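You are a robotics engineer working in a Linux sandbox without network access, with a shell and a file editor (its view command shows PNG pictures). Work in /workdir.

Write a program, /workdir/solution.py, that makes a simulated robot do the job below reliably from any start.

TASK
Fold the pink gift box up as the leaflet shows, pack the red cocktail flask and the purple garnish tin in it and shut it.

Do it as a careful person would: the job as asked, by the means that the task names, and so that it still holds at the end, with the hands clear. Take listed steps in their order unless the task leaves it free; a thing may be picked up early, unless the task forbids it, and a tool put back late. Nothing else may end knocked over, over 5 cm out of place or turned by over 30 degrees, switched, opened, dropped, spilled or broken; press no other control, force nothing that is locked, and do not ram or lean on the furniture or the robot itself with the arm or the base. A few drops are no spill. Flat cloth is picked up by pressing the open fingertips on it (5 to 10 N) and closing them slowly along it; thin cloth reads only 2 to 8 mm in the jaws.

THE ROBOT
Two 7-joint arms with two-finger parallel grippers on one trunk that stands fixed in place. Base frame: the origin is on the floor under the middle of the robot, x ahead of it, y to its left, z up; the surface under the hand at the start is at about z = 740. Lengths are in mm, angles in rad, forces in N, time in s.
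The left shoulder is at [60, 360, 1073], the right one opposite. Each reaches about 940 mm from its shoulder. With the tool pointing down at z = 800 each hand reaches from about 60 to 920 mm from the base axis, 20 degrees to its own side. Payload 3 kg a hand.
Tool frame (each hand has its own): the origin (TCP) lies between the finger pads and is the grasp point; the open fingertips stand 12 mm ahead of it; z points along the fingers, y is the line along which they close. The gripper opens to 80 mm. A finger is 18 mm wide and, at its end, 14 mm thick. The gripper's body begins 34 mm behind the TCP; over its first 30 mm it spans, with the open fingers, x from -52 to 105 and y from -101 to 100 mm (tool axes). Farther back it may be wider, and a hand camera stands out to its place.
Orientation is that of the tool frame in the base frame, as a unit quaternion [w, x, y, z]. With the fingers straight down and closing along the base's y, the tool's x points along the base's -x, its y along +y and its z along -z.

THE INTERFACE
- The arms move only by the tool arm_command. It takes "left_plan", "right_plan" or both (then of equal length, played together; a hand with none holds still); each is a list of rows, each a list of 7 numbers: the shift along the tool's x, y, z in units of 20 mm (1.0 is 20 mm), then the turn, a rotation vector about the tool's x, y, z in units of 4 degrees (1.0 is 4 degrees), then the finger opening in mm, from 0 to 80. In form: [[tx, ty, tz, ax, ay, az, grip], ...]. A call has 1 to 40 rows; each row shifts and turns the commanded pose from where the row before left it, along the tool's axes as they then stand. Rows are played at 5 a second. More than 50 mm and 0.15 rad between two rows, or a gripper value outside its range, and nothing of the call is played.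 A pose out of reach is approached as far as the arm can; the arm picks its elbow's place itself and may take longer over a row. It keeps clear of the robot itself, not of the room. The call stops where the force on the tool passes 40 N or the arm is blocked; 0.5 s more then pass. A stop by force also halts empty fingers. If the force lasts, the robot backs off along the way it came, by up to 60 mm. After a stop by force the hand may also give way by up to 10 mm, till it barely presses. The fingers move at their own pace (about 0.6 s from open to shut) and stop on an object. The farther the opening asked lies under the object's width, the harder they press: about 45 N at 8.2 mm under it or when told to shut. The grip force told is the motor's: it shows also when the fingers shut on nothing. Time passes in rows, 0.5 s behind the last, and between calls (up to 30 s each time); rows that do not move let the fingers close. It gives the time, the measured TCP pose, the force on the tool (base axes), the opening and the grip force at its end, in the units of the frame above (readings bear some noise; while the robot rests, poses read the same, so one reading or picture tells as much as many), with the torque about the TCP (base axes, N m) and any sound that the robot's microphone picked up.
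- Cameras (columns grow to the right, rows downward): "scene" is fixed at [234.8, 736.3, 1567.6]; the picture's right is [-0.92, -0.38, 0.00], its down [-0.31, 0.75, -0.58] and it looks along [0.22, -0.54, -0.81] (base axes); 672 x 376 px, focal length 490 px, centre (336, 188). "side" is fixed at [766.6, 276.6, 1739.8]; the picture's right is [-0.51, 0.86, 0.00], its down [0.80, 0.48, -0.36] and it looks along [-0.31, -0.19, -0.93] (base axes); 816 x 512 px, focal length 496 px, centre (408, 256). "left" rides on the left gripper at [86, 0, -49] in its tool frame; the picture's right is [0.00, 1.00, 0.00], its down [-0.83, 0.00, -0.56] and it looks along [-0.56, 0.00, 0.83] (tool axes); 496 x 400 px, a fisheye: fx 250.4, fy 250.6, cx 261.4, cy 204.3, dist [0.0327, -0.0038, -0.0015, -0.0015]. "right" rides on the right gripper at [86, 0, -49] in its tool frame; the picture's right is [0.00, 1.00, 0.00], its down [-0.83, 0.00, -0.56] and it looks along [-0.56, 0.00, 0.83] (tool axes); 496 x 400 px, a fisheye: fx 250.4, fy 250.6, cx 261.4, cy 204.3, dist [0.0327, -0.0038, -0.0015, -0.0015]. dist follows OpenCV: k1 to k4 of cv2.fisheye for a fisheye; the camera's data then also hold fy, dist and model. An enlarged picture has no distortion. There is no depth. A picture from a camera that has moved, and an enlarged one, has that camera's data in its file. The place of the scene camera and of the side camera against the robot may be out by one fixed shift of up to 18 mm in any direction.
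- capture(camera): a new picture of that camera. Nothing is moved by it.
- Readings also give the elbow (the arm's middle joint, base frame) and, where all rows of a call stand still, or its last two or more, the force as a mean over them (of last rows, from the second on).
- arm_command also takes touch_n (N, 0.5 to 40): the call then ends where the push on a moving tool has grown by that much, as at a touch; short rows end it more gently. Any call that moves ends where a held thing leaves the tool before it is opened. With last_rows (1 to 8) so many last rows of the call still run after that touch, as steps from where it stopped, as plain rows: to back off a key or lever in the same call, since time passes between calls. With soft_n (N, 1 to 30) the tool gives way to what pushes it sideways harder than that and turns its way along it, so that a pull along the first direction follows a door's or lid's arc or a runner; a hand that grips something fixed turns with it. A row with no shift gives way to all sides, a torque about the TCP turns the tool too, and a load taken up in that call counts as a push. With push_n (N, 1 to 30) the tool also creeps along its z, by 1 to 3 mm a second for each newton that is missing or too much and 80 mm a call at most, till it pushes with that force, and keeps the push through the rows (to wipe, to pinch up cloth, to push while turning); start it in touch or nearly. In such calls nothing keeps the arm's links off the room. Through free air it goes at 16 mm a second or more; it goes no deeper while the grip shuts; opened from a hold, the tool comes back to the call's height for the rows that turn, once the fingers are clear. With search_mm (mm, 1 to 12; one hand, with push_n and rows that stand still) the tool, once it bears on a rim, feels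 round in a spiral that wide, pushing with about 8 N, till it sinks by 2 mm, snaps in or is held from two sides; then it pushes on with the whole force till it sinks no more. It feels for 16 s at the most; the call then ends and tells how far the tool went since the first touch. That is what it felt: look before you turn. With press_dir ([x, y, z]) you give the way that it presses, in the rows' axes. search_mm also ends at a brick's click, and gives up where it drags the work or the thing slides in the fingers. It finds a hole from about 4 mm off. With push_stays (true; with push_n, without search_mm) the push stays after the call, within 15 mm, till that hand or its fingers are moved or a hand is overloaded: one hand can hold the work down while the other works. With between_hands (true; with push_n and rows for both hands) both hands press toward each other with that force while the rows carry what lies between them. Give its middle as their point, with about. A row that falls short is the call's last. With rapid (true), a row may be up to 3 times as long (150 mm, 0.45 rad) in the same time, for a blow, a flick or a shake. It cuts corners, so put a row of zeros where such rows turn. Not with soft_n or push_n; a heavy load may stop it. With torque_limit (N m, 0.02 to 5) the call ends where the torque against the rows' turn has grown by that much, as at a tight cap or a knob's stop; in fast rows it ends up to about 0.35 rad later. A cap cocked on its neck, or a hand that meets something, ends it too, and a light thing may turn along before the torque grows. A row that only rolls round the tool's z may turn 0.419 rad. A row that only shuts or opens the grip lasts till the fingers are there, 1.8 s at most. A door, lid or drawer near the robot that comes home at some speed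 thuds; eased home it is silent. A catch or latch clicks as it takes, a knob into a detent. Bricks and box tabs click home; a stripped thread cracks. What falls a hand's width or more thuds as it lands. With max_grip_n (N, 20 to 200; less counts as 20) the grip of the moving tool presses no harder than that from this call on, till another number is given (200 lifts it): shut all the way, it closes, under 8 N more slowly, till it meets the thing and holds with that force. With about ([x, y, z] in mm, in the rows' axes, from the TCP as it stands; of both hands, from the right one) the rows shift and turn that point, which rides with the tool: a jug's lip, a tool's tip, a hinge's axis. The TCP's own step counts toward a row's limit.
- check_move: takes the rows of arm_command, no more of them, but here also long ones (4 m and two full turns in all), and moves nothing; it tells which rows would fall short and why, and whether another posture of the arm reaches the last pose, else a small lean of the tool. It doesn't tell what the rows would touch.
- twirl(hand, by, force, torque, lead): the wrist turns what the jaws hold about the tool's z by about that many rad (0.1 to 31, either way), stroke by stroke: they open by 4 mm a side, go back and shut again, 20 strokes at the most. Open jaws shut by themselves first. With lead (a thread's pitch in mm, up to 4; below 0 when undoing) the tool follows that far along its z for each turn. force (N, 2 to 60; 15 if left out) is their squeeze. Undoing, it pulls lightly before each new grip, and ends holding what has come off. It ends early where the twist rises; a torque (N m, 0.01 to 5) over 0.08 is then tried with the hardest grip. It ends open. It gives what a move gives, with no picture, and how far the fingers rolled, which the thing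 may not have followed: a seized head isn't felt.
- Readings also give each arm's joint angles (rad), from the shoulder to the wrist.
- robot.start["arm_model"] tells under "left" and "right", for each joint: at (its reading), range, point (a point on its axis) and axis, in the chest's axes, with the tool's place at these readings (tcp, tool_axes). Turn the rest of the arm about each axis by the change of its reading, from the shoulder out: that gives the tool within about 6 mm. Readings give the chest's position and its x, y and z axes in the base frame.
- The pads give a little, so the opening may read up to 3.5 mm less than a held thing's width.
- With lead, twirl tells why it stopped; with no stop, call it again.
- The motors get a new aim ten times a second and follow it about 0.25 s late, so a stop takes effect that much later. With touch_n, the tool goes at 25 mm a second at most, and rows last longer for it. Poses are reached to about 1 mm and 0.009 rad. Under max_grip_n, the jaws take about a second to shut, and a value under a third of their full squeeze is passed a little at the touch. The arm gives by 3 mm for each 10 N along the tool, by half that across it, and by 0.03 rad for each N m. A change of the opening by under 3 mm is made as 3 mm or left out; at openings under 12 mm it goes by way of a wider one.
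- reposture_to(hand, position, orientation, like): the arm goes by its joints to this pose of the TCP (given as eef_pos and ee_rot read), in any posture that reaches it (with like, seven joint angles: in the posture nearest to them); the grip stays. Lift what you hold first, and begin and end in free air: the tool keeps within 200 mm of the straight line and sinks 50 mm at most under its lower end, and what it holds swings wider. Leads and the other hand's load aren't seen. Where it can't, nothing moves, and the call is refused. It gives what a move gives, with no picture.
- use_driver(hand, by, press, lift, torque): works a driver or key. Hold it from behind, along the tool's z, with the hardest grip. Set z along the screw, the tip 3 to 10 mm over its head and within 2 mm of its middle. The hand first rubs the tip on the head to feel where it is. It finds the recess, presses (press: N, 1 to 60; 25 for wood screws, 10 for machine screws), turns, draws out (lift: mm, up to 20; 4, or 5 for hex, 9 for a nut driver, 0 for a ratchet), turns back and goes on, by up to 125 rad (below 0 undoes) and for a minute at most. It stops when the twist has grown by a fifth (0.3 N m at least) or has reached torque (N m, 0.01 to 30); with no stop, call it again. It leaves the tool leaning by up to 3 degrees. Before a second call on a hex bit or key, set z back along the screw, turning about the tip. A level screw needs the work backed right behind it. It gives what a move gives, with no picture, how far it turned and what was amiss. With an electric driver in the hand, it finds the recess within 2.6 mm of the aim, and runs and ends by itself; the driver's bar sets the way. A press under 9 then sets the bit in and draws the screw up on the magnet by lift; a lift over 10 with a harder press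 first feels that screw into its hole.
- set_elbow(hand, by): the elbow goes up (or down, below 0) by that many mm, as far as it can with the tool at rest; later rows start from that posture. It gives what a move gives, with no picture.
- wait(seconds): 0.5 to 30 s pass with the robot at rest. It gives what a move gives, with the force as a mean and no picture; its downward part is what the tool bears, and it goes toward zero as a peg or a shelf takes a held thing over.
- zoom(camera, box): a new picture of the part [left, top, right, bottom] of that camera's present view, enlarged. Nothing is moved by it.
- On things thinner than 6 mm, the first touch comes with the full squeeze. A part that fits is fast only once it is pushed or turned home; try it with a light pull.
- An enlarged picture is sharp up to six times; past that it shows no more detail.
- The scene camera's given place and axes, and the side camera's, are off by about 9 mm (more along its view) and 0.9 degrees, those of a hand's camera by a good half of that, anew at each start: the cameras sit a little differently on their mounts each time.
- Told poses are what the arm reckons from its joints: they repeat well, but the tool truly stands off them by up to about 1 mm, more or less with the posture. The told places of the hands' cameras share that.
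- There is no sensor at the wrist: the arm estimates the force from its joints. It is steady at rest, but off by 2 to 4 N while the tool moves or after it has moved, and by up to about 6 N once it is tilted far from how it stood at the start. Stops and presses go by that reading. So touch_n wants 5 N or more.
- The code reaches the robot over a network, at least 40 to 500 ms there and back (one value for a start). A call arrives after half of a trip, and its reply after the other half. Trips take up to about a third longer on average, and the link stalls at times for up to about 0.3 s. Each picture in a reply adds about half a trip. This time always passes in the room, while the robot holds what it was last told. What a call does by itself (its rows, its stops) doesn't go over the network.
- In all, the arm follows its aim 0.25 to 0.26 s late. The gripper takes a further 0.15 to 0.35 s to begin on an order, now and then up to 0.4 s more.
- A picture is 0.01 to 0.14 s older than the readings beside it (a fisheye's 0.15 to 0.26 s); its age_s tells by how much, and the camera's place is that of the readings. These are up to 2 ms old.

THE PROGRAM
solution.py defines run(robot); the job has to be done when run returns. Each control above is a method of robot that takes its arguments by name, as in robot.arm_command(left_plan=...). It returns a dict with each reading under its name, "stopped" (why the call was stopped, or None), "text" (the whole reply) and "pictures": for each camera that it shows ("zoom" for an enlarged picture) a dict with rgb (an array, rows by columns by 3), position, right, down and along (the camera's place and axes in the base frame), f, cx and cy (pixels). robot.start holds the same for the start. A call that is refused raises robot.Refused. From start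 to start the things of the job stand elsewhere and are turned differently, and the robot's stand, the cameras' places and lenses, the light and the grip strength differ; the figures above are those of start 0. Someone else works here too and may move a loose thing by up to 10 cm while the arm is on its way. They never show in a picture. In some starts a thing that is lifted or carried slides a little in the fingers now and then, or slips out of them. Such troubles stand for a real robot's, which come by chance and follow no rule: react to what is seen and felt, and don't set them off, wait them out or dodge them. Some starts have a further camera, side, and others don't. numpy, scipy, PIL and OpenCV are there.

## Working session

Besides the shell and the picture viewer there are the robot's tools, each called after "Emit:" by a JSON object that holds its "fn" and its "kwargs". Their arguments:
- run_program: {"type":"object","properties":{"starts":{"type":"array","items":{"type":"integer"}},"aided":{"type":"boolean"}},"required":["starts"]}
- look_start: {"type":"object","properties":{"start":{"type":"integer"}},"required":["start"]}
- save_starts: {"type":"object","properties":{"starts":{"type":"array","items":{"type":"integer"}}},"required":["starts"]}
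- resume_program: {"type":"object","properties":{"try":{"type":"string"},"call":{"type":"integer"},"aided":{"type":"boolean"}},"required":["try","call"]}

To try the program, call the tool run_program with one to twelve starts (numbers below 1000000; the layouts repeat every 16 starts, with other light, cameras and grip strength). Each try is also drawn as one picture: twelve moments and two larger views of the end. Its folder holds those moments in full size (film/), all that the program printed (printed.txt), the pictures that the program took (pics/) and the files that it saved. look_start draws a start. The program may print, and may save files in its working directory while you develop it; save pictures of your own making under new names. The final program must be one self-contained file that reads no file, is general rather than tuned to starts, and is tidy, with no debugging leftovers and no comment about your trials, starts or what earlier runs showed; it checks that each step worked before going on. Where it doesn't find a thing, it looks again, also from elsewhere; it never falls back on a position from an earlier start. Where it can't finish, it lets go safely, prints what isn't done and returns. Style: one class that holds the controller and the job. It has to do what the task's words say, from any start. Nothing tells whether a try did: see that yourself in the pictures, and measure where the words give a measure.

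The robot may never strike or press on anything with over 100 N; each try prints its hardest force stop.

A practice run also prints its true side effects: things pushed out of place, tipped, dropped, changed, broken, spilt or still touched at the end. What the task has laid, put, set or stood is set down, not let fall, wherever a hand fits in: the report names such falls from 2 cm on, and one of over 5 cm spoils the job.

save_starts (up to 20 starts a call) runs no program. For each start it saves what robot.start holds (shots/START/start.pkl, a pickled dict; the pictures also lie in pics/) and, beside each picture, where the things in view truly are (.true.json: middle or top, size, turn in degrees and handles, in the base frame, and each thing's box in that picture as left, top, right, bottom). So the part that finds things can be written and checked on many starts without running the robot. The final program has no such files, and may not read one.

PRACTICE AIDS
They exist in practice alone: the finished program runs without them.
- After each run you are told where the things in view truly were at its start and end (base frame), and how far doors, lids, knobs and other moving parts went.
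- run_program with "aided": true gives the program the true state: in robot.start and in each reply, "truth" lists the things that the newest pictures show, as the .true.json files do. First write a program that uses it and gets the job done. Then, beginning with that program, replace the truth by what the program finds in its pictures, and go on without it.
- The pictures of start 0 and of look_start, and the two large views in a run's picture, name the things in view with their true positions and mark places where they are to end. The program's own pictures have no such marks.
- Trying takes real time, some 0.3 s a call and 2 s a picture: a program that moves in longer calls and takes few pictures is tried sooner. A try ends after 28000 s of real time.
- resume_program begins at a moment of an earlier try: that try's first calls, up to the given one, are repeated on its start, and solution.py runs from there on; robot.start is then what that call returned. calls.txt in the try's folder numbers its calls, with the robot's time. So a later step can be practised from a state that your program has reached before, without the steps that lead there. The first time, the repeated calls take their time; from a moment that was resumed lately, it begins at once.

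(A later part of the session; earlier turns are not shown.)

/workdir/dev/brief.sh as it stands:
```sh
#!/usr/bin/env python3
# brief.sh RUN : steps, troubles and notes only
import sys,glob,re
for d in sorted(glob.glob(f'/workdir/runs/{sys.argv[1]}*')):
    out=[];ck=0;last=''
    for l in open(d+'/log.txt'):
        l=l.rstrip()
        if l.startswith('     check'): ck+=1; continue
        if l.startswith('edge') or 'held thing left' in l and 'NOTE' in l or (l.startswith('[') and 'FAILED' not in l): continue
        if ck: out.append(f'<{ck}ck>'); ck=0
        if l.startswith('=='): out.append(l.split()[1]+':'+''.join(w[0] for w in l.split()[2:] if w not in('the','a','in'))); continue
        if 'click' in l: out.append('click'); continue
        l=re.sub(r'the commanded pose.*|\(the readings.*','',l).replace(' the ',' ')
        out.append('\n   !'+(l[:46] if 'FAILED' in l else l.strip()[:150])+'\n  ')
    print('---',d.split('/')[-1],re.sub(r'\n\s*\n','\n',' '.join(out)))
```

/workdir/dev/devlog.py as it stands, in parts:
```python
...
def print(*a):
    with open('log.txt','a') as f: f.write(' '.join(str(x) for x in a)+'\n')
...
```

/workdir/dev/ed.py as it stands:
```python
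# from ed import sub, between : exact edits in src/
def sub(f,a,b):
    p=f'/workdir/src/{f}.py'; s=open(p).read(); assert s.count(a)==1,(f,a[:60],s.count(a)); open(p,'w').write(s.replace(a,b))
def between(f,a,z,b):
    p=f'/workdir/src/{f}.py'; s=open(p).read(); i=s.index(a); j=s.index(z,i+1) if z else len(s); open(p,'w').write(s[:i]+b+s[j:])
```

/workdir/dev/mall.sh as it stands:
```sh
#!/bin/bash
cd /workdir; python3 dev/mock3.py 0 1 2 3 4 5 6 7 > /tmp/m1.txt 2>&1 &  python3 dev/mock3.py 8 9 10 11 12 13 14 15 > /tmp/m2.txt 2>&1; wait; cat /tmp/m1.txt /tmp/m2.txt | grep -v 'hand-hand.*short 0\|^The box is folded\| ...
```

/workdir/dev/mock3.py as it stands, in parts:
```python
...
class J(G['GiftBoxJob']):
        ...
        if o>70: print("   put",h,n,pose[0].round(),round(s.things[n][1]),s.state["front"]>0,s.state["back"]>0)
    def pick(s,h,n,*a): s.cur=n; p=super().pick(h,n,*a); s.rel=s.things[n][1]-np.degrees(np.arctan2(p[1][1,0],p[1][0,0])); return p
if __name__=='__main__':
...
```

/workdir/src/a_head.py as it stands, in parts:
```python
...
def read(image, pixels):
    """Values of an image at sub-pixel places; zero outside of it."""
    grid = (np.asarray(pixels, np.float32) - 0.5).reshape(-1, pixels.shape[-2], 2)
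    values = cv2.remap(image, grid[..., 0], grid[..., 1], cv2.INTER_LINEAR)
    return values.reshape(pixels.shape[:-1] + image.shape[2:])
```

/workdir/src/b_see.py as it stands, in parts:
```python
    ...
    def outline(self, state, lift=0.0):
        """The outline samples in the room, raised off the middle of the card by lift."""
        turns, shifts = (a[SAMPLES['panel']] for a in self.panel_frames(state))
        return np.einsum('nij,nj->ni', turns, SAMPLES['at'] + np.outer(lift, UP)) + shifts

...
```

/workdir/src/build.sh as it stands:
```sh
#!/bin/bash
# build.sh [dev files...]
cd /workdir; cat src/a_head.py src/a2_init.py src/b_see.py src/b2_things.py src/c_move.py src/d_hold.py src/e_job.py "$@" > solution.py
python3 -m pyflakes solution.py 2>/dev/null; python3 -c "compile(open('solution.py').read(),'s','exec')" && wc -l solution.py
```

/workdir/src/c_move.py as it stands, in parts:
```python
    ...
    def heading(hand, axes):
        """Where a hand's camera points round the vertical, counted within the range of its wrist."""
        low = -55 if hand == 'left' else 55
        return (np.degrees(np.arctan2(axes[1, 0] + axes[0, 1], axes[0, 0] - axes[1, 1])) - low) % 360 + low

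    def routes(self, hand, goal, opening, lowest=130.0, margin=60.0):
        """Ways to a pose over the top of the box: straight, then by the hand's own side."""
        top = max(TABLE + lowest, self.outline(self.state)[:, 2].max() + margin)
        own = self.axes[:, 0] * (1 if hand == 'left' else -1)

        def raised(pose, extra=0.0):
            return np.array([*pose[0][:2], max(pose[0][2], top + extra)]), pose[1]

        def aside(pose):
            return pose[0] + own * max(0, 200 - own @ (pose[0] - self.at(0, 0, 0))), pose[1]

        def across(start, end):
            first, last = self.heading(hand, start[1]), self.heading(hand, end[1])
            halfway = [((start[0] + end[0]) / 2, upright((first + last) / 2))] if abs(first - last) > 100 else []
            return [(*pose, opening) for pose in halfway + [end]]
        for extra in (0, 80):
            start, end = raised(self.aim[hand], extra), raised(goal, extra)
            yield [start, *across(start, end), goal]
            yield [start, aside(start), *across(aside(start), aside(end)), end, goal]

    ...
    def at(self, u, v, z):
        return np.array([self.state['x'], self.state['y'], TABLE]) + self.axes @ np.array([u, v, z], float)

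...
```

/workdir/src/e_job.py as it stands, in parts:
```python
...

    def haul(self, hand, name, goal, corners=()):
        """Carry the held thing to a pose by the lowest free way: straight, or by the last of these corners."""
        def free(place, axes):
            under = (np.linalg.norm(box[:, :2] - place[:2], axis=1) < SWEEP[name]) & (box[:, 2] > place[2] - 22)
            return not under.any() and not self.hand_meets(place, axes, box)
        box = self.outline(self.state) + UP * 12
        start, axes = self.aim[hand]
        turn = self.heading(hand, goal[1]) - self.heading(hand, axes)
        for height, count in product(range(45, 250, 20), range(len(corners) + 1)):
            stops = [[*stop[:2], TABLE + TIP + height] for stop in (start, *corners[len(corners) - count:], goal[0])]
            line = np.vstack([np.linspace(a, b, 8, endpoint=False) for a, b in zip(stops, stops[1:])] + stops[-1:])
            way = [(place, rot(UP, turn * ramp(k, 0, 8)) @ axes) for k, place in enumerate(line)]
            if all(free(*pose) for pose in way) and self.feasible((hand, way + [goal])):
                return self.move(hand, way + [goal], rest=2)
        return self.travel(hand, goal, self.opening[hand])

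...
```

```bash
cd /workdir; python3 - <<'E'
import sys; sys.path.insert(0,'dev')
from ed import *
sub('c_move',"def routes(self, hand, goal, opening, lowest=130.0, margin=60.0):","def routes(self, hand, goal, opening, lowest=130.0):")
sub('c_move',"self.outline(self.state)[:, 2].max() + margin)","self.outline(self.state)[:, 2].max() + 60)")
s=open('dev/mock3.py').read()
if 'def haul' not in s:
    s=s.replace("    def pick(s,h,n,*a):","""    def haul(s,h,n,g,c=()):
        mv=s.move; p0=s.aim[h][0]
        def move(hand,way,**k): print('   haul',n,h,'z',round(max(w[0][2] for w in way)-752),'n',len(way),'from',((p0-s.at(0,0,0))@s.axes).round()[:2],'turn',round(s.heading(h,g[1])-s.heading(h,s.aim[h][1]))); mv(hand,way,**k)
        s.move=move; super().haul(h,n,g,c); del s.move
    def pick(s,h,n,*a):""")
    open('dev/mock3.py','w').write(s)
E
src/build.sh; cat dev/mall.sh; time dev/mall.sh 2>&1 | grep -v "^   put\|The box is" | cut -c1-150
```

```text
1620 solution.py
#!/bin/bash
cd /workdir; python3 dev/mock3.py 0 1 2 3 4 5 6 7 > /tmp/m1.txt 2>&1 &  python3 dev/mock3.py 8 9 10 11 12 13 14 15 > /tmp/m2.txt 2>&1; wait; cat /tmp/m1.txt /tmp/m2.txt | grep -v 'hand-hand.*short 0\|^The box is folded\|r7$'
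   haul tin right z 45 n 10 from [-395.   78.] turn 0
   haul flask right z 165 n 18 from [-289. -210.] turn -55
   haul tin right z 165 n 18 from [-370. -129.] turn -90
START 0 {'flask': 65, 'tin': -94} calls 451 time 780 [451.  150.3] reposture (34, 8)
  raise_far_side/square_up/pinch_side/approach/travel   14 upper-l6       sw[-6, -7] short 0 lim 0.22 l4
  fold_ear                                       11 motor-l7       sw[-5, 17] short 0 lim 0.06 l4
  raise_back                                     16 motor-hand     sw[3, -5] short 0 lim 0.16 l4
   haul flask right z 45 n 10 from [-308.  153.] turn 0
   haul flask right z 165 n 10 from [-235. -239.] turn -51
   haul tin right z 165 n 18 from [-351. -229.] turn -90
START 1 {'flask': -80, 'tin': 117} calls 447 time 778 [501.  165.3] reposture (31, 5)
   haul tin right z 45 n 10 from [-242.  169.] turn 0
   haul flask right z 165 n 26 from [-392. -108.] turn 1
   haul tin right z 165 n 26 from [-410.   31.] turn -90
START 2 {'flask': 34, 'tin': -55} calls 449 time 782 [501.  165.3] reposture (33, 5)
   haul flask right z 45 n 10 from [-307.  103.] turn 0
   haul tin left z 45 n 10 from [-305. -130.] turn 0
   haul flask right z 165 n 18 from [-315. -212.] turn 13
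   haul tin right z 165 n 18 from [-225. -210.] turn -90
START 3 {'flask': -95, 'tin': 161} calls 546 time 869 [551.  180.3] reposture (37, 5)
   haul flask right z 165 n 26 from [-510.   17.] turn -85
   haul tin right z 165 n 18 from [-451. -190.] turn -90
START 4 {'flask': 115, 'tin': 154} calls 420 time 753 [601.   160.99] reposture (29, 5)
   haul flask right z 165 n 26 from [-510.  -89.] turn -71
   haul tin right z 165 n 26 from [-513.   19.] turn -90
START 5 {'flask': 129, 'tin': 155} calls 420 time 755 [551.  180.3] reposture (29, 5)
  raise_far_side/fold                            17 motor-l6       sw[3, 13] short 0 lim 0.47 l4
  fold_ear                                       16 motor-l7       sw[-2, 18] short 0 lim 0.27 l4
   haul tin right z 45 n 10 from [-389.  -50.] turn 0
   haul flask right z 45 n 10 from [-370. -171.] turn 0
   haul flask right z 165 n 18 from [-205. -209.] turn -106
   haul tin right z 165 n 18 from [-315. -179.] turn -90
START 6 {'flask': -29, 'tin': -40} calls 474 time 815 [501.  165.3] reposture (33, 5)
   haul tin right z 45 n 10 from [-399.  -91.] turn 0
   haul flask right z 45 n 10 from [-247. -235.] turn 0
   haul flask right z 165 n 18 from [-261. -199.] turn -60
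   haul tin right z 165 n 18 from [-341. -139.] turn -90
START 7 {'flask': 17, 'tin': -24} calls 470 time 806 [601.   160.99] reposture (29, 3)
   haul flask right z 45 n 10 from [-277.  209.] turn 0
   haul tin right z 45 n 10 from [-443.  -68.] turn 0
   haul flask right z 165 n 18 from [-365. -219.] turn 48
   haul tin right z 165 n 18 from [-386. -118.] turn -90
START 8 {'flask': -34, 'tin': 227} calls 488 time 819 [501.  165.3] reposture (35, 5)
   haul flask right z 165 n 18 from [-415. -141.] turn -21
   haul tin right z 165 n 26 from [-475.  -23.] turn -90
START 9 {'flask': 82, 'tin': 117} calls 421 time 753 [551.  180.3] reposture (30, 4)
  fold_ear                                       16 motor-l7       sw[-2, 18] short 0 lim 0.27 l4
   haul flask right z 165 n 26 from [-424.  -77.] turn 16
   haul tin right z 165 n 18 from [-447. -255.] turn -90
START 10 {'flask': 54, 'tin': 200} calls 421 time 751 [551.  180.3] reposture (30, 4)
  fold_ear                                       16 motor-l7       sw[-2, 18] short 0 lim 0.27 l4
   haul flask right z 165 n 26 from [-528.   -8.] turn -47
   haul tin right z 165 n 18 from [-394. -233.] turn -90
START 11 {'flask': 146, 'tin': 148} calls 424 time 756 [501.  165.3] reposture (33, 5)
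   haul flask right z 165 n 18 from [-482. -289.] turn -64
   haul tin right z 165 n 26 from [-417.   14.] turn -90
START 12 {'flask': 237, 'tin': 59} calls 425 time 762 [451.  150.3] reposture (34, 8)
  fold_ear                                       12 motor-l7       sw[-5, 17] short 0 lim 0.06 l4
  raise_back                                     16 motor-hand     sw[3, -5] short 0 lim 0.16 l4
   haul flask right z 45 n 10 from [-412. -174.] turn 0
   haul flask right z 165 n 26 from [-400. -119.] turn -69
   haul tin right z 165 n 18 from [-333. -292.] turn -90
START 13 {'flask': -13, 'tin': 163} calls 452 time 793 [451.  150.3] reposture (36, 13)
  fold_ear                                        9 motor-l7       sw[-6, 17] short 0 lim 0.06 l4
  raise_back                                     16 motor-hand     sw[3, -5] short 0 lim 0.16 l4
   haul flask right z 165 n 26 from [-512.  -54.] turn 36
   haul tin right z 165 n 18 from [-550. -281.] turn -90
START 14 {'flask': 132, 'tin': 288} calls 421 time 755 [551.  180.3] reposture (30, 4)
  raise_far_side/fold                            17 motor-l6       sw[3, 14] short 0 lim 0.47 l4
  fold_ear                                       16 motor-l7       sw[-2, 18] short 0 lim 0.27 l4
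   haul flask right z 45 n 10 from [-407.  -65.] turn 0
   haul flask right z 165 n 18 from [-391. -202.] turn -58
   haul tin right z 165 n 26 from [-404.   -6.] turn -90
START 15 {'flask': 140, 'tin': 46} calls 468 time 824 [601.   160.99] reposture (27, 5)
  raise_far_side/fold                            15 motor-l6       sw[2, 15] short 0 lim 0.41 r2
real	1m23.590s
user	2m36.242s
sys	0m0.382s
```

```bash
cd /workdir; src/build.sh dev/devlog.py
```

```text
1704 solution.py
```

Emit:
{"fn": "run_program", "kwargs": {"starts": [34,36,37,42,43,46,47,26], "aided": true}}

```text
start 34: the program ran to its end; ended at 808 s after 495 calls; force stops 0; side effects: none; picture: runs/051_start34/film.png
truly, at the start (base frame, mm): pink gift box middle [555.0, 152.0, 741.0], turned -168.0 degrees; red cocktail flask middle [618.0, -227.0, 749.0], turned -91.0 degrees; pink gift box inside top [555.0, 150.0, 743.0], turned -168.0 degrees; purple garnish tin middle [444.0, -122.0, 748.0], turned -172.0 degrees; pink gift box front wall middle [531.0, 258.0, 741.0], turned to -0.0 degrees (shut 90.0, open 0.0); pink gift box right side middle [454.0, 129.0, 741.0], turned to -0.0 degrees (shut 90.0, open 0.0); pink gift box wall top middle [525.0, 287.0, 741.0], turned to -0.0 degrees (shut 90.0, open 0.0); pink gift box lid flap middle [622.0, -150.0, 741.0], turned to 0.0 degrees (shut 90.0, open 0.0); pink gift box right front ear middle [431.0, 235.0, 741.0], turned to -0.0 degrees (shut 90.0, open 0.0); pink gift box left side middle [655.0, 174.0, 741.0], turned to -0.0 degrees (shut 90.0, open 0.0); pink gift box inner wall middle [518.0, 315.0, 741.0], turned to -0.0 degrees (shut 90.0, open 0.0); pink gift box left front ear middle [632.0,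 279.0, 741.0], turned to -0.0 degrees (shut 90.0, open 0.0); pink gift box back wall middle [578.0, 46.0, 741.0], turned to -0.0 degrees (shut 90.0, open 0.0); pink gift box right back ear middle [477.0, 25.0, 741.0], turned to 0.0 degrees (shut 90.0, open 0.0); pink gift box right lid wing middle [511.0, -78.0, 741.0], turned to 0.0 degrees (shut 90.0, open 0.0); pink gift box left back ear middle [678.0, 69.0, 741.0], turned to 0.0 degrees (shut 90.0, open 0.0)
truly, at the end (base frame, mm): pink gift box middle [510.0, 184.0, 741.0], turned -179.0 degrees; red cocktail flask middle [506.0, 204.0, 752.0], turned -89.0 degrees; pink gift box inside top [510.0, 182.0, 743.0], turned -179.0 degrees; purple garnish tin middle [511.0, 146.0, 751.0], turned 97.0 degrees; pink gift box wall top middle [509.0, 263.0, 795.0], turned to 88.8 degrees (shut 90.0, open 0.0); red oak chip tin middle [495.0, 720.0, 763.0], turned -90.0 degrees; pink gift box front wall middle [509.0, 266.0, 768.0], turned to 89.5 degrees (shut 90.0, open 0.0); pink gift box lid flap middle [509.0, 254.0, 773.0], turned to 87.5 degrees (shut 90.0, open 0.0); pink gift box inner wall middle [509.0, 259.0, 768.0], turned to 90.4 degrees (shut 90.0, open 0.0); pink gift box left front ear middle [556.0, 263.0, 768.0], turned to 89.6 degrees (shut 90.0, open 0.0); blue almond dish middle [600.0, 715.0, 754.0], turned -90.0 degrees; pink gift box right back ear middle [464.0, 105.0, 768.0], turned to 89.5 degrees (shut 90.0, open 0.0); pink gift box back wall middle [511.0, 101.0, 768.0], turned to 87.6 degrees (shut 90.0, open 0.0); pink gift box left back ear middle [559.0, 106.0, 768.0], turned to 89.5 degrees (shut 90.0, open 0.0); pink gift box lid middle [510.0, 177.0, 795.0], turned to 92.2 degrees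 (shut 90.0, open 0.0); pink gift box right lid wing middle [438.0, 179.0, 774.0], turned to 90.2 degrees (shut 90.0, open 0.0)
truly, parts that move: pink gift box front wall turns from 90 (shut) to 0 (open) degrees: -0 at the start, -0.7 to 91.2 on the way, 89.5 at the end; pink gift box right side turns from 90 (shut) to 0 (open) degrees: -0 at the start, -0 to 126.7 on the way, 89.8 at the end; pink gift box wall top turns from 90 (shut) to 0 (open) degrees: -0 at the start, -0.1 to 97.2 on the way, 88.8 at the end; pink gift box lid flap turns from 90 (shut) to 0 (open) degrees: 0 at the start, -9.1 to 113.1 on the way, 87.5 at the end; pink gift box right front ear turns from 90 (shut) to 0 (open) degrees: -0 at the start, -0 to 134.8 on the way, 89.6 at the end; pink gift box left side turns from 90 (shut) to 0 (open) degrees: -0 at the start, -0 to 133.4 on the way, 89.3 at the end; pink gift box inner wall turns from 90 (shut) to 0 (open) degrees: -0 at the start, -0 to 109.9 on the way, 90.4 at the end; pink gift box left front ear turns from 90 (shut) to 0 (open) degrees: -0 at the start, -0 to 139 on the way, 89.6 at the end

start 36: the program ran to its end; ended at 943 s after 488 calls; force stops 0; side effects: none; picture: runs/051_start36/film.png
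truly, at the start (base frame, mm): pink gift box middle [671.0, 89.0, 741.0], turned -160.0 degrees; red cocktail flask middle [585.0, -340.0, 749.0], turned -5.0 degrees; pink gift box inside top [671.0, 87.0, 743.0], turned -160.0 degrees; purple garnish tin middle [791.0, -290.0, 748.0], turned 149.0 degrees; pink gift box right front ear middle [536.0, 153.0, 741.0], turned to -0.0 degrees (shut 90.0, open 0.0); pink gift box right side middle [574.0, 53.0, 741.0], turned to -0.0 degrees (shut 90.0, open 0.0); pink gift box front wall middle [633.0, 190.0, 741.0], turned to -0.0 degrees (shut 90.0, open 0.0); pink gift box wall top middle [622.0, 218.0, 741.0], turned to -0.0 degrees (shut 90.0, open 0.0); pink gift box inner wall middle [612.0, 246.0, 741.0], turned to -0.0 degrees (shut 90.0, open 0.0); pink gift box left front ear middle [729.0, 225.0, 741.0], turned to -0.0 degrees (shut 90.0, open 0.0); pink gift box right back ear middle [612.0, -48.0, 741.0], turned to 0.0 degrees (shut 90.0, open 0.0); pink gift box left side middle [767.0, 125.0, 741.0], turned to -0.0 degrees (shut 90.0, open 0.0); pink gift box back wall middle [708.0, -13.0, 741.0], turned to -0.0 degrees (shut 90.0, open 0.0); pink gift box left back ear middle [805.0, 24.0, 741.0], turned to 0.0 degrees (shut 90.0, open 0.0); pink gift box right lid wing middle [659.0, -145.0, 741.0], turned to 0.0 degrees (shut 90.0, open 0.0); pink gift box lid middle [744.0, -109.0, 741.0], turned to 0.0 degrees (shut 90.0, open 0.0)
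truly, at the end (base frame, mm): pink gift box middle [609.0, 173.0, 741.0], turned -179.0 degrees; red cocktail flask middle [608.0, 190.0, 752.0], turned -89.0 degrees; pink gift box inside top [609.0, 172.0, 743.0], turned -179.0 degrees; purple garnish tin middle [610.0, 130.0, 751.0], turned 61.0 degrees; red oak chip tin middle [595.0, 620.0, 763.0], turned -90.0 degrees; oak smoker top middle [592.0, 713.0, 759.0], turned -90.0 degrees; pink gift box wall top middle [608.0, 252.0, 795.0], turned to 88.9 degrees (shut 90.0, open 0.0); pink gift box right front ear middle [561.0, 251.0, 768.0], turned to 89.6 degrees (shut 90.0, open 0.0); blue almond dish middle [700.0, 615.0, 754.0], turned -90.0 degrees; pink gift box right back ear middle [564.0, 94.0, 768.0], turned to 89.5 degrees (shut 90.0, open 0.0); pink gift box front wall middle [608.0, 255.0, 768.0], turned to 89.5 degrees (shut 90.0, open 0.0); pink gift box lid flap middle [608.0, 244.0, 775.0], turned to 88.1 degrees (shut 90.0, open 0.0); pink gift box inner wall middle [608.0, 248.0, 768.0], turned to 90.3 degrees (shut 90.0, open 0.0); pink gift box back wall middle [611.0, 91.0, 768.0], turned to 87.5 degrees (shut 90.0, open 0.0); small whisky glass middle [700.0, 697.0, 780.0], turned -90.0 degrees; pink gift box left front ear middle [655.0, 253.0, 768.0], turned to 89.6 degrees (shut 90.0, open 0.0)
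truly, parts that move: pink gift box right front ear turns from 90 (shut) to 0 (open) degrees: -0 at the start, -0 to 137.2 on the way, 89.6 at the end; pink gift box right side turns from 90 (shut) to 0 (open) degrees: -0 at the start, -0 to 126.8 on the way, 90.1 at the end; pink gift box front wall turns from 90 (shut) to 0 (open) degrees: -0 at the start, -1.2 to 91.2 on the way, 89.5 at the end; pink gift box wall top turns from 90 (shut) to 0 (open) degrees: -0 at the start, -0.1 to 97.5 on the way, 88.9 at the end; pink gift box inner wall turns from 90 (shut) to 0 (open) degrees: -0 at the start, -0.1 to 106.1 on the way, 90.3 at the end; pink gift box left front ear turns from 90 (shut) to 0 (open) degrees: -0 at the start, -0 to 140.1 on the way, 89.6 at the end; pink gift box right back ear turns from 90 (shut) to 0 (open) degrees: 0 at the start, 0 to 139.4 on the way, 89.5 at the end; pink gift box left side turns from 90 (shut) to 0 (open) degrees: -0 at the start, -0 to 131 on the way, 89.2 at the end

start 37: the program ran to its end; ended at 822 s after 458 calls; force stops 0; side effects: none; picture: runs/051_start37/film.png
truly, at the start (base frame, mm): pink gift box middle [588.0, 75.0, 741.0], turned 172.0 degrees; red cocktail flask middle [637.0, -339.0, 749.0], turned 161.0 degrees; pink gift box inside top [588.0, 74.0, 743.0], turned 172.0 degrees; purple garnish tin middle [532.0, -333.0, 748.0], turned -108.0 degrees; pink gift box left front ear middle [706.0, 167.0, 741.0], turned to -0.0 degrees (shut 90.0, open 0.0); pink gift box left side middle [690.0, 60.0, 741.0], turned to -0.0 degrees (shut 90.0, open 0.0); pink gift box front wall middle [604.0, 182.0, 741.0], turned to -0.0 degrees (shut 90.0, open 0.0); pink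 gift box wall top middle [608.0, 212.0, 741.0], turned to -0.0 degrees (shut 90.0, open 0.0); pink gift box inner wall middle [612.0, 241.0, 741.0], turned to -0.0 degrees (shut 90.0, open 0.0); pink gift box left back ear middle [675.0, -46.0, 741.0], turned to 0.0 degrees (shut 90.0, open 0.0); pink gift box back wall middle [573.0, -32.0, 741.0], turned to -0.0 degrees (shut 90.0, open 0.0); pink gift box right front ear middle [502.0, 197.0, 741.0], turned to -0.0 degrees (shut 90.0, open 0.0); pink gift box right side middle [486.0, 90.0, 741.0], turned to -0.0 degrees (shut 90.0, open 0.0); pink gift box lid flap middle [543.0, -231.0, 741.0], turned to 0.0 degrees (shut 90.0, open 0.0); leaflet middle [891.0, 310.0, 873.0], turned -86.0 degrees; pink gift box right back ear middle [471.0, -16.0, 741.0], turned to 0.0 degrees (shut 90.0, open 0.0)
truly, at the end (base frame, mm): pink gift box middle [554.0, 194.0, 741.0], turned -180.0 degrees; red cocktail flask middle [551.0, 217.0, 752.0], turned 89.0 degrees; pink gift box inside top [554.0, 193.0, 743.0], turned -180.0 degrees; purple garnish tin middle [554.0, 156.0, 751.0], turned 162.0 degrees; red oak chip tin middle [545.0, 620.0, 763.0], turned -90.0 degrees; pink gift box wall top middle [554.0, 273.0, 795.0], turned to 89.1 degrees (shut 90.0, open 0.0); blue almond dish middle [650.0, 615.0, 754.0], turned -90.0 degrees; pink gift box front wall middle [554.0, 276.0, 768.0], turned to 89.5 degrees (shut 90.0, open 0.0); oak smoker top middle [542.0, 713.0, 759.0], turned -90.0 degrees; pink gift box lid flap middle [554.0, 264.0, 775.0], turned to 88.1 degrees (shut 90.0, open 0.0); pink gift box inner wall middle [554.0, 269.0, 768.0], turned to 90.2 degrees (shut 90.0, open 0.0); pink gift box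 left front ear middle [602.0, 273.0, 768.0], turned to 89.6 degrees (shut 90.0, open 0.0); small whisky glass middle [650.0, 697.0, 780.0], turned -90.0 degrees; pink gift box right back ear middle [507.0, 116.0, 768.0], turned to 89.5 degrees (shut 90.0, open 0.0); pink gift box back wall middle [555.0, 112.0, 768.0], turned to 87.5 degrees (shut 90.0, open 0.0); pink gift box right lid wing middle [483.0, 191.0, 775.0], turned to 90.9 degrees (shut 90.0, open 0.0)
truly, parts that move: pink gift box left front ear turns from 90 (shut) to 0 (open) degrees: -0 at the start, -0 to 140.8 on the way, 89.6 at the end; pink gift box left side turns from 90 (shut) to 0 (open) degrees: -0 at the start, -0 to 133.3 on the way, 89.2 at the end; pink gift box front wall turns from 90 (shut) to 0 (open) degrees: -0 at the start, -1.8 to 91.2 on the way, 89.5 at the end; pink gift box wall top turns from 90 (shut) to 0 (open) degrees: -0 at the start, -0.4 to 98 on the way, 89.1 at the end; pink gift box inner wall turns from 90 (shut) to 0 (open) degrees: -0 at the start, -0.3 to 101.6 on the way, 90.2 at the end; pink gift box left back ear turns from 90 (shut) to 0 (open) degrees: 0 at the start, -0.1 to 139.8 on the way, 89.4 at the end; pink gift box back wall turns from 90 (shut) to 0 (open) degrees: -0 at the start, -0.7 to 90.5 on the way, 87.5 at the end; pink gift box right front ear turns from 90 (shut) to 0 (open) degrees: -0 at the start, -0 to 135.9 on the way, 89.6 at the end

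start 42: the program ran to its end; ended at 935 s after 479 calls; force stops 0; side effects: none; picture: runs/051_start42/film.png
truly, at the start (base frame, mm): pink gift box middle [651.0, 149.0, 741.0], turned -165.0 degrees; red cocktail flask middle [637.0, -246.0, 749.0], turned -106.0 degrees; pink gift box inside top [651.0, 147.0, 743.0], turned -165.0 degrees; purple garnish tin middle [806.0, -267.0, 748.0], turned 112.0 degrees; pink gift box wall top middle [615.0, 282.0, 741.0], turned to -0.0 degrees (shut 90.0, open 0.0); pink gift box inner wall middle [607.0, 311.0, 741.0], turned to -0.0 degrees (shut 90.0, open 0.0); pink gift box front wall middle [623.0, 253.0, 741.0], turned to -0.0 degrees (shut 90.0, open 0.0); pink gift box right front ear middle [524.0, 226.0, 741.0], turned to -0.0 degrees (shut 90.0, open 0.0); pink gift box right side middle [551.0, 122.0, 741.0], turned to -0.0 degrees (shut 90.0, open 0.0); pink gift box left front ear middle [723.0, 279.0, 741.0], turned to -0.0 degrees (shut 90.0, open 0.0); pink gift box right lid wing middle [617.0, -82.0, 741.0], turned to 0.0 degrees (shut 90.0, open 0.0); pink gift box left side middle [751.0, 176.0, 741.0], turned to -0.0 degrees (shut 90.0, open 0.0); pink gift box lid flap middle [731.0, -150.0, 741.0], turned to 0.0 degrees (shut 90.0, open 0.0); pink gift box right back ear middle [579.0, 18.0, 741.0], turned to 0.0 degrees (shut 90.0, open 0.0); pink gift box back wall middle [679.0, 44.0, 741.0], turned to -0.0 degrees (shut 90.0, open 0.0); leaflet middle [894.0, 390.0, 873.0], turned -90.0 degrees
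truly, at the end (base frame, mm): pink gift box middle [560.0, 195.0, 741.0], turned -179.0 degrees; red cocktail flask middle [556.0, 215.0, 752.0], turned -90.0 degrees; pink gift box inside top [560.0, 194.0, 743.0], turned -179.0 degrees; purple garnish tin middle [558.0, 155.0, 751.0], turned 23.0 degrees; pink gift box wall top middle [559.0, 274.0, 795.0], turned to 88.6 degrees (shut 90.0, open 0.0); pink gift box right front ear middle [512.0, 273.0, 768.0], turned to 89.6 degrees (shut 90.0, open 0.0); red oak chip tin middle [545.0, 720.0, 763.0], turned -90.0 degrees; pink gift box front wall middle [559.0, 277.0, 768.0], turned to 89.5 degrees (shut 90.0, open 0.0); pink gift box lid flap middle [559.0, 266.0, 775.0], turned to 88.0 degrees (shut 90.0, open 0.0); pink gift box inner wall middle [559.0, 270.0, 768.0], turned to 90.6 degrees (shut 90.0, open 0.0); pink gift box right back ear middle [514.0, 116.0, 768.0], turned to 89.5 degrees (shut 90.0, open 0.0); pink gift box right lid wing middle [488.0, 191.0, 775.0], turned to 89.8 degrees (shut 90.0, open 0.0); pink gift box right side middle [483.0, 194.0, 768.0], turned to 89.8 degrees (shut 90.0, open 0.0); blue almond dish middle [650.0, 715.0, 754.0], turned -90.0 degrees; pink gift box lid middle [560.0, 188.0, 796.0], turned to 91.6 degrees (shut 90.0, open 0.0); pink gift box back wall middle [561.0, 113.0, 768.0], turned to 87.6 degrees (shut 90.0, open 0.0)
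truly, parts that move: pink gift box wall top turns from 90 (shut) to 0 (open) degrees: -0 at the start, -0.4 to 97.9 on the way, 88.6 at the end; pink gift box inner wall turns from 90 (shut) to 0 (open) degrees: -0 at the start, -0.3 to 107.4 on the way, 90.6 at the end; pink gift box front wall turns from 90 (shut) to 0 (open) degrees: -0 at the start, -2.1 to 91.2 on the way, 89.5 at the end; pink gift box right front ear turns from 90 (shut) to 0 (open) degrees: -0 at the start, -0 to 138.8 on the way, 89.6 at the end; pink gift box right side turns from 90 (shut) to 0 (open) degrees: -0 at the start, -0 to 126.8 on the way, 89.8 at the end; pink gift box left front ear turns from 90 (shut) to 0 (open) degrees: -0 at the start, -0 to 139.8 on the way, 89.6 at the end; pink gift box right lid wing turns from 90 (shut) to 0 (open) degrees: 0 at the start, -0.3 to 150.5 on the way, 89.8 at the end; pink gift box left side turns from 90 (shut) to 0 (open) degrees: -0 at the start, -0 to 131.9 on the way, 89.2 at the end

start 43: the program ran to its end; ended at 940 s after 478 calls; force stops 0; side effects: none; picture: runs/051_start43/film.png
truly, at the start (base frame, mm): pink gift box middle [550.0, 108.0, 741.0], turned -167.0 degrees; red cocktail flask middle [515.0, -356.0, 749.0], turned -43.0 degrees; pink gift box inside top [551.0, 107.0, 743.0], turned -167.0 degrees; purple garnish tin middle [734.0, -229.0, 748.0], turned 35.0 degrees; pink gift box front wall middle [525.0, 214.0, 741.0], turned to -0.0 degrees (shut 90.0, open 0.0); pink gift box wall top middle [519.0, 243.0, 741.0], turned to -0.0 degrees (shut 90.0, open 0.0); pink gift box left front ear middle [626.0, 237.0, 741.0], turned to -0.0 degrees (shut 90.0, open 0.0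); pink gift box inner wall middle [512.0, 272.0, 741.0], turned to -0.0 degrees (shut 90.0, open 0.0); pink gift box left side middle [651.0, 132.0, 741.0], turned to -0.0 degrees (shut 90.0, open 0.0); pink gift box right front ear middle [425.0, 189.0, 741.0], turned to -0.0 degrees (shut 90.0, open 0.0); pink gift box right side middle [450.0, 85.0, 741.0], turned to -0.0 degrees (shut 90.0, open 0.0); pink gift box back wall middle [575.0, 3.0, 741.0], turned to -0.0 degrees (shut 90.0, open 0.0); pink gift box left back ear middle [675.0, 27.0, 741.0], turned to 0.0 degrees (shut 90.0, open 0.0); pink gift box right back ear middle [475.0, -20.0, 741.0], turned to 0.0 degrees (shut 90.0, open 0.0); pink gift box lid flap middle [621.0, -193.0, 741.0], turned to 0.0 degrees (shut 90.0, open 0.0); leaflet middle [845.0, 341.0, 873.0], turned -90.0 degrees
truly, at the end (base frame, mm): pink gift box middle [499.0, 179.0, 741.0], turned -178.0 degrees; red cocktail flask middle [497.0, 198.0, 752.0], turned -89.0 degrees; pink gift box inside top [499.0, 177.0, 743.0], turned -178.0 degrees; purple garnish tin middle [501.0, 137.0, 751.0], turned -54.0 degrees; red oak chip tin middle [495.0, 620.0, 763.0], turned -90.0 degrees; blue almond dish middle [600.0, 615.0, 754.0], turned -90.0 degrees; pink gift box wall top middle [496.0, 258.0, 795.0], turned to 89.3 degrees (shut 90.0, open 0.0); oak smoker top middle [492.0, 713.0, 759.0], turned -90.0 degrees; pink gift box front wall middle [496.0, 261.0, 768.0], turned to 89.5 degrees (shut 90.0, open 0.0); pink gift box right front ear middle [449.0, 256.0, 768.0], turned to 89.6 degrees (shut 90.0, open 0.0); small whisky glass middle [600.0, 697.0, 780.0], turned -90.0 degrees; pink gift box lid flap middle [496.0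, 249.0, 774.0], turned to 87.9 degrees (shut 90.0, open 0.0); pink gift box inner wall middle [496.0, 254.0, 768.0], turned to 90.0 degrees (shut 90.0, open 0.0); pink gift box left front ear middle [543.0, 259.0, 768.0], turned to 89.6 degrees (shut 90.0, open 0.0); pink gift box right back ear middle [455.0, 99.0, 768.0], turned to 89.5 degrees (shut 90.0, open 0.0); pink gift box back wall middle [502.0, 96.0, 768.0], turned to 87.8 degrees (shut 90.0, open 0.0)
truly, parts that move: pink gift box front wall turns from 90 (shut) to 0 (open) degrees: -0 at the start, -2.3 to 91.2 on the way, 89.5 at the end; pink gift box wall top turns from 90 (shut) to 0 (open) degrees: -0 at the start, -0.6 to 98.2 on the way, 89.3 at the end; pink gift box left front ear turns from 90 (shut) to 0 (open) degrees: -0 at the start, -0 to 139.4 on the way, 89.6 at the end; pink gift box inner wall turns from 90 (shut) to 0 (open) degrees: -0 at the start, -0.4 to 100.5 on the way, 90 at the end; pink gift box left side turns from 90 (shut) to 0 (open) degrees: -0 at the start, -0 to 131.9 on the way, 89.2 at the end; pink gift box right front ear turns from 90 (shut) to 0 (open) degrees: -0 at the start, -0 to 138 on the way, 89.6 at the end; pink gift box right side turns from 90 (shut) to 0 (open) degrees: -0 at the start, -0 to 126.8 on the way, 89.9 at the end; pink gift box back wall turns from 90 (shut) to 0 (open) degrees: -0 at the start, -1.1 to 90.5 on the way, 87.8 at the end

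start 46: the program ran to its end; ended at 883 s after 473 calls; force stops 0; side effects: none; picture: runs/051_start46/film.png
truly, at the start (base frame, mm): pink gift box middle [606.0, 106.0, 741.0], turned 161.0 degrees; red cocktail flask middle [597.0, -326.0, 749.0], turned 54.0 degrees; pink gift box inside top [606.0, 105.0, 743.0], turned 161.0 degrees; purple garnish tin middle [832.0, -369.0, 748.0], turned 38.0 degrees; pink gift box right side middle [508.0, 139.0, 741.0], turned to -0.0 degrees (shut 90.0, open 0.0); pink gift box front wall middle [641.0, 209.0, 741.0], turned to -0.0 degrees (shut 90.0, open 0.0); pink gift box right front ear middle [543.0, 241.0, 741.0], turned to -0.0 degrees (shut 90.0, open 0.0); pink gift box wall top middle [650.0, 237.0, 741.0], turned to -0.0 degrees (shut 90.0, open 0.0); pink gift box back wall middle [571.0, 4.0, 741.0], turned to -0.0 degrees (shut 90.0, open 0.0); pink gift box left side middle [704.0, 73.0, 741.0], turned to -0.0 degrees (shut 90.0, open 0.0); pink gift box right back ear middle [474.0, 37.0, 741.0], turned to 0.0 degrees (shut 90.0, open 0.0); pink gift box inner wall middle [660.0, 265.0, 741.0], turned to -0.0 degrees (shut 90.0, open 0.0); pink gift box left front ear middle [738.0, 175.0, 741.0], turned to -0.0 degrees (shut 90.0, open 0.0); pink gift box left back ear middle [669.0, -29.0, 741.0], turned to 0.0 degrees (shut 90.0, open 0.0); leaflet middle [863.0, 209.0, 873.0], turned -85.0 degrees; pink gift box lid middle [538.0, -94.0, 741.0], turned to 0.0 degrees (shut 90.0, open 0.0)
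truly, at the end (base frame, mm): pink gift box middle [562.0, 196.0, 741.0], turned 179.0 degrees; red cocktail flask middle [557.0, 217.0, 752.0], turned 88.0 degrees; pink gift box inside top [562.0, 195.0, 743.0], turned 179.0 degrees; purple garnish tin middle [560.0, 159.0, 751.0], turned -54.0 degrees; red oak chip tin middle [545.0, 620.0, 763.0], turned -90.0 degrees; pink gift box wall top middle [564.0, 275.0, 795.0], turned to 88.3 degrees (shut 90.0, open 0.0); pink gift box right front ear middle [517.0, 276.0, 768.0], turned to 89.6 degrees (shut 90.0, open 0.0); blue almond dish middle [650.0, 615.0, 754.0], turned -90.0 degrees; pink gift box front wall middle [564.0, 278.0, 768.0], turned to 89.5 degrees (shut 90.0, open 0.0); pink gift box lid flap middle [564.0, 267.0, 772.0], turned to 87.3 degrees (shut 90.0, open 0.0); pink gift box inner wall middle [564.0, 271.0, 769.0], turned to 90.9 degrees (shut 90.0, open 0.0); pink gift box left front ear middle [611.0, 274.0, 768.0], turned to 89.6 degrees (shut 90.0, open 0.0); small whisky glass middle [650.0, 697.0, 780.0], turned -90.0 degrees; pink gift box right back ear middle [514.0, 119.0, 768.0], turned to 89.5 degrees (shut 90.0, open 0.0); pink gift box right lid wing middle [490.0, 194.0, 774.0], turned to 89.3 degrees (shut 90.0, open 0.0); pink gift box right side middle [486.0, 198.0, 768.0], turned to 89.8 degrees (shut 90.0, open 0.0)
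truly, parts that move: pink gift box right side turns from 90 (shut) to 0 (open) degrees: -0 at the start, -0 to 126.5 on the way, 89.8 at the end; pink gift box front wall turns from 90 (shut) to 0 (open) degrees: -0 at the start, -1.8 to 91.1 on the way, 89.5 at the end; pink gift box right front ear turns from 90 (shut) to 0 (open) degrees: -0 at the start, -0 to 134.2 on the way, 89.6 at the end; pink gift box wall top turns from 90 (shut) to 0 (open) degrees: -0 at the start, -0.4 to 97.9 on the way, 88.3 at the end; pink gift box back wall turns from 90 (shut) to 0 (open) degrees: -0 at the start, -0.2 to 90.5 on the way, 87.6 at the end; pink gift box left side turns from 90 (shut) to 0 (open) degrees: -0 at the start, -0 to 130.8 on the way, 89.3 at the end; pink gift box right back ear turns from 90 (shut) to 0 (open) degrees: 0 at the start, 0 to 138.4 on the way, 89.5 at the end; pink gift box inner wall turns from 90 (shut) to 0 (open) degrees: -0 at the start, -0.2 to 107.6 on the way, 90.9 at the end

start 47: the program ran to its end; ended at 855 s after 515 calls; force stops 0; side effects: none; picture: runs/051_start47/film.png
truly, at the start (base frame, mm): pink gift box middle [686.0, 156.0, 741.0], turned 11.0 degrees; red cocktail flask middle [829.0, -237.0, 749.0], turned 148.0 degrees; pink gift box inside top [686.0, 158.0, 743.0], turned 11.0 degrees; purple garnish tin middle [604.0, -243.0, 748.0], turned -164.0 degrees; pink gift box left side middle [585.0, 136.0, 741.0], turned to -0.0 degrees (shut 90.0, open 0.0); pink gift box left back ear middle [564.0, 241.0, 741.0], turned to 0.0 degrees (shut 90.0, open 0.0); pink gift box left front ear middle [607.0, 30.0, 741.0], turned to -0.0 degrees (shut 90.0, open 0.0); pink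 gift box back wall middle [665.0, 262.0, 741.0], turned to -0.0 degrees (shut 90.0, open 0.0); pink gift box left lid wing middle [553.0, 348.0, 741.0], turned to 0.0 degrees (shut 90.0, open 0.0); pink gift box front wall middle [708.0, 50.0, 741.0], turned to -0.0 degrees (shut 90.0, open 0.0); pink gift box wall top middle [714.0, 21.0, 741.0], turned to -0.0 degrees (shut 90.0, open 0.0); pink gift box lid middle [644.0, 363.0, 741.0], turned to 0.0 degrees (shut 90.0, open 0.0); pink gift box inner wall middle [720.0, -8.0, 741.0], turned to -0.0 degrees (shut 90.0, open 0.0); pink gift box right side middle [788.0, 177.0, 741.0], turned to -0.0 degrees (shut 90.0, open 0.0); pink gift box right back ear middle [766.0, 282.0, 741.0], turned to 0.0 degrees (shut 90.0, open 0.0); pink gift box right front ear middle [809.0, 71.0, 741.0], turned to -0.0 degrees (shut 90.0, open 0.0)
truly, at the end (base frame, mm): pink gift box middle [603.0, 173.0, 741.0], turned -180.0 degrees; red cocktail flask middle [601.0, 196.0, 752.0], turned 90.0 degrees; pink gift box inside top [603.0, 172.0, 743.0], turned -180.0 degrees; purple garnish tin middle [603.0, 136.0, 751.0], turned 106.0 degrees; red oak chip tin middle [595.0, 620.0, 763.0], turned -90.0 degrees; pink gift box wall top middle [603.0, 252.0, 795.0], turned to 89.3 degrees (shut 90.0, open 0.0); pink gift box right front ear middle [556.0, 252.0, 768.0], turned to 89.6 degrees (shut 90.0, open 0.0); oak smoker top middle [592.0, 713.0, 759.0], turned -90.0 degrees; blue almond dish middle [700.0, 615.0, 754.0], turned -90.0 degrees; pink gift box front wall middle [603.0, 255.0, 768.0], turned to 89.5 degrees (shut 90.0, open 0.0); pink gift box right back ear middle [556.0, 95.0, 768.0], turned to 89.5 degrees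 (shut 90.0, open 0.0); pink gift box lid flap middle [603.0, 244.0, 773.0], turned to 87.7 degrees (shut 90.0, open 0.0); pink gift box inner wall middle [603.0, 248.0, 768.0], turned to 89.9 degrees (shut 90.0, open 0.0); pink gift box back wall middle [603.0, 91.0, 768.0], turned to 87.8 degrees (shut 90.0, open 0.0); small whisky glass middle [700.0, 697.0, 780.0], turned -90.0 degrees; pink gift box left front ear middle [651.0, 252.0, 768.0], turned to 89.6 degrees (shut 90.0, open 0.0)
truly, parts that move: pink gift box left side turns from 90 (shut) to 0 (open) degrees: -0 at the start, -0 to 126.9 on the way, 89.3 at the end; pink gift box left back ear turns from 90 (shut) to 0 (open) degrees: 0 at the start, 0 to 141.3 on the way, 89.5 at the end; pink gift box left front ear turns from 90 (shut) to 0 (open) degrees: -0 at the start, -0 to 141.2 on the way, 89.6 at the end; pink gift box back wall turns from 90 (shut) to 0 (open) degrees: -0 at the start, -1.5 to 90.5 on the way, 87.8 at the end; pink gift box left lid wing turns from 90 (shut) to 0 (open) degrees: 0 at the start, 0 to 153.9 on the way, 91.9 at the end; pink gift box front wall turns from 90 (shut) to 0 (open) degrees: -0 at the start, -1.5 to 91.2 on the way, 89.5 at the end; pink gift box wall top turns from 90 (shut) to 0 (open) degrees: -0 at the start, -0.2 to 97.1 on the way, 89.3 at the end; pink gift box lid turns from 90 (shut) to 0 (open) degrees: 0 at the start, -0.7 to 92 on the way, 92 at the end

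start 26: the program ran to its end; ended at 924 s after 459 calls; force stops 0; side effects: none; picture: runs/051_start26/film.png
truly, at the start (base frame, mm): pink gift box middle [651.0, 149.0, 741.0], turned -165.0 degrees; red cocktail flask middle [637.0, -246.0, 749.0], turned -106.0 degrees; pink gift box inside top [651.0, 147.0, 743.0], turned -165.0 degrees; purple garnish tin middle [806.0, -267.0, 748.0], turned 112.0 degrees; pink gift box right front ear middle [524.0, 226.0, 741.0], turned to -0.0 degrees (shut 90.0, open 0.0); pink gift box front wall middle [623.0, 253.0, 741.0], turned to -0.0 degrees (shut 90.0, open 0.0); pink gift box wall top middle [615.0, 282.0, 741.0], turned to -0.0 degrees (shut 90.0, open 0.0); pink gift box inner wall middle [607.0, 311.0, 741.0], turned to -0.0 degrees (shut 90.0, open 0.0); pink gift box right side middle [551.0, 122.0, 741.0], turned to -0.0 degrees (shut 90.0, open 0.0); pink gift box left front ear middle [723.0, 279.0, 741.0], turned to -0.0 degrees (shut 90.0, open 0.0); pink gift box left side middle [751.0, 176.0, 741.0], turned to -0.0 degrees (shut 90.0, open 0.0); pink gift box right back ear middle [579.0, 18.0, 741.0], turned to 0.0 degrees (shut 90.0, open 0.0); pink gift box back wall middle [679.0, 44.0, 741.0], turned to -0.0 degrees (shut 90.0, open 0.0); pink gift box lid flap middle [731.0, -150.0, 741.0], turned to 0.0 degrees (shut 90.0, open 0.0); pink gift box right lid wing middle [617.0, -82.0, 741.0], turned to 0.0 degrees (shut 90.0, open 0.0); pink gift box left back ear middle [778.0, 72.0, 741.0], turned to 0.0 degrees (shut 90.0, open 0.0)
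truly, at the end (base frame, mm): pink gift box middle [556.0, 183.0, 741.0], turned 179.0 degrees; red cocktail flask middle [553.0, 204.0, 752.0], turned -91.0 degrees; purple garnish tin middle [555.0, 144.0, 751.0], turned 21.0 degrees; pink gift box wall top middle [557.0, 262.0, 795.0], turned to 88.0 degrees (shut 90.0, open 0.0); red oak chip tin middle [545.0, 720.0, 763.0], turned -90.0 degrees; pink gift box front wall middle [557.0, 265.0, 768.0], turned to 89.5 degrees (shut 90.0, open 0.0); pink gift box lid flap middle [557.0, 254.0, 773.0], turned to 88.4 degrees (shut 90.0, open 0.0); pink gift box inner wall middle [557.0, 258.0, 769.0], turned to 91.2 degrees (shut 90.0, open 0.0); pink gift box left front ear middle [604.0, 261.0, 768.0], turned to 89.6 degrees (shut 90.0, open 0.0); pink gift box right back ear middle [508.0, 105.0, 768.0], turned to 89.5 degrees (shut 90.0, open 0.0); pink gift box back wall middle [555.0, 101.0, 768.0], turned to 88.2 degrees (shut 90.0, open 0.0); blue almond dish middle [650.0, 715.0, 754.0], turned -90.0 degrees; pink gift box right lid wing middle [484.0, 181.0, 775.0], turned to 89.7 degrees (shut 90.0, open 0.0); pink gift box right side middle [479.0, 184.0, 768.0], turned to 89.7 degrees (shut 90.0, open 0.0); pink gift box lid middle [556.0, 176.0, 795.0], turned to 91.4 degrees (shut 90.0, open 0.0); pink gift box left back ear middle [602.0, 104.0, 768.0], turned to 89.5 degrees (shut 90.0, open 0.0)
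truly, parts that move: pink gift box right front ear turns from 90 (shut) to 0 (open) degrees: -0 at the start, -0 to 140.1 on the way, 89.6 at the end; pink gift box front wall turns from 90 (shut) to 0 (open) degrees: -0 at the start, -1.8 to 91.2 on the way, 89.5 at the end; pink gift box wall top turns from 90 (shut) to 0 (open) degrees: -0 at the start, -0.4 to 89.7 on the way, 88 at the end; pink gift box inner wall turns from 90 (shut) to 0 (open) degrees: -0 at the start, -0.2 to 104.9 on the way, 91.2 at the end; pink gift box right side turns from 90 (shut) to 0 (open) degrees: -0 at the start, -0 to 126.5 on the way, 89.7 at the end; pink gift box left front ear turns from 90 (shut) to 0 (open) degrees: -0 at the start, -0 to 141.3 on the way, 89.6 at the end; pink gift box left side turns from 90 (shut) to 0 (open) degrees: -0 at the start, -0 to 133.1 on the way, 89.2 at the end; pink gift box right back ear turns from 90 (shut) to 0 (open) degrees: 0 at the start, 0 to 136.5 on the way, 89.5 at the end
```

```bash
cd /workdir; mkdir -p keep; src/build.sh; cp solution.py keep/solution_051.py; cp -r src keep/src_051; dev/brief.sh 051
```

```text
1620 solution.py
--- 051_start26 #0:st #20:rns #49:rfs #91:ssu #131:ffe #149:ffe #157:fbe #180:fbe #189:rfw #215:lfw click #245:mr #251:cw #276:cw #301:cf #324:rbw #357:pf #384:pt #415:sl 
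   !The box is folded, packed and shut.
   !END 923.4 T(556,183,89) fr90 ri88 in91 ba88 fl88 s+90 w+90 fe+90 be+90 fe-90
  
--- 051_start34 #0:st #20:mr #53:rns #79:rfs #122:ssu #162:ffe #180:ffe #189:fbe #213:fbe #221:rfw #247:lfw click #276:mr #283:cw #309:cw #334:cf #360:rbw #392:pf #420:pt #450:sl 
   !The box is folded, packed and shut.
   !END 807.7 T(510,184,91) fr90 ri89 in90 ba88 li92 fl88 fe+90 be+90 fe-90 be-90
  
--- 051_start36 #0:st #20:rns #51:rfs #92:ssu #134:ffe #152:ffe #160:fbe #183:fbe #192:rfw #218:lfw click #247:mr #253:cw #279:cw #325:cf #347:rbw #379:pf #407:pt #444:sl 
   !The box is folded, packed and shut.
   !END 942.8 T(609,173,91) fr90 ri89 in90 ba88 fl88 fe+90 be+90 fe-90
  
--- 051_start37 #0:st #20:rns #48:rfs #90:ssu #129:ffe #146:ffe #154:fbe #177:fbe #185:rfw #212:lfw click #243:mr #249:cw #275:cw #300:cf #323:rbw #356:pf #383:pt #414:sl 
   !The box is folded, packed and shut.
   !END 822.3 T(554,194,90) fr90 ri89 in90 ba88 fl88 fe+90 be+90 fe-90
  
--- 051_start42 #0:st #20:rns #48:rfs #90:ssu #130:ffe #148:ffe #156:fbe #179:fbe #187:rfw #214:lfw click #244:mr #250:cw #276:cw #321:cf #344:rbw #377:pf #404:pt #434:sl 
   !The box is folded, packed and shut.
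   !END 934.8 T(560,195,91) fr90 ri89 in91 li92 fl88 s+90 w+90 fe+90 be+90 fe-90
  
--- 051_start43 #0:st #20:rns #50:rfs #93:ssu #133:ffe #151:ffe #160:fbe #185:fbe #193:rfw #219:lfw click #250:mr #258:cw #285:cw #310:cf #336:rbw #368:pf #403:pt #433:sl 
   !The box is folded, packed and shut.
   !END 940.0 T(499,179,92) fr90 ri89 in90 ba88 fl88 fe+90 be+90 fe-90
  
--- 051_start46 #0:st #20:rns #48:rfs #90:ssu #130:ffe #147:ffe #155:fbe #178:fbe #186:rfw #212:lfw click #240:mr #246:cw #271:cw #315:cf #338:rbw #371:pf #398:pt #428:sl 
   !The box is folded, packed and shut.
   !END 882.8 T(562,196,89) fr90 ri88 in91 fl87 w+89 fe+90 be+90 fe-90
  
--- 051_start47 #0:st #20:mr 
   !make room: stopped in row 5 (right hand): held thing left tool;
   #57:rns #80:rfs #122:ssu #161:tbr #187:ffe #205:ffe #213:fbe #236:fbe #244:rfw #272:lfw click #302:mr #308:cw #334:cw #359:cf #382:rbw #413:pf #441:pt #471:sl 
   !The box is folded, packed and shut.
   !END 854.9 T(603,173,90) fr90 ri89 in90 ba88 fl88 fe+90 be+90 fe-90
  
```

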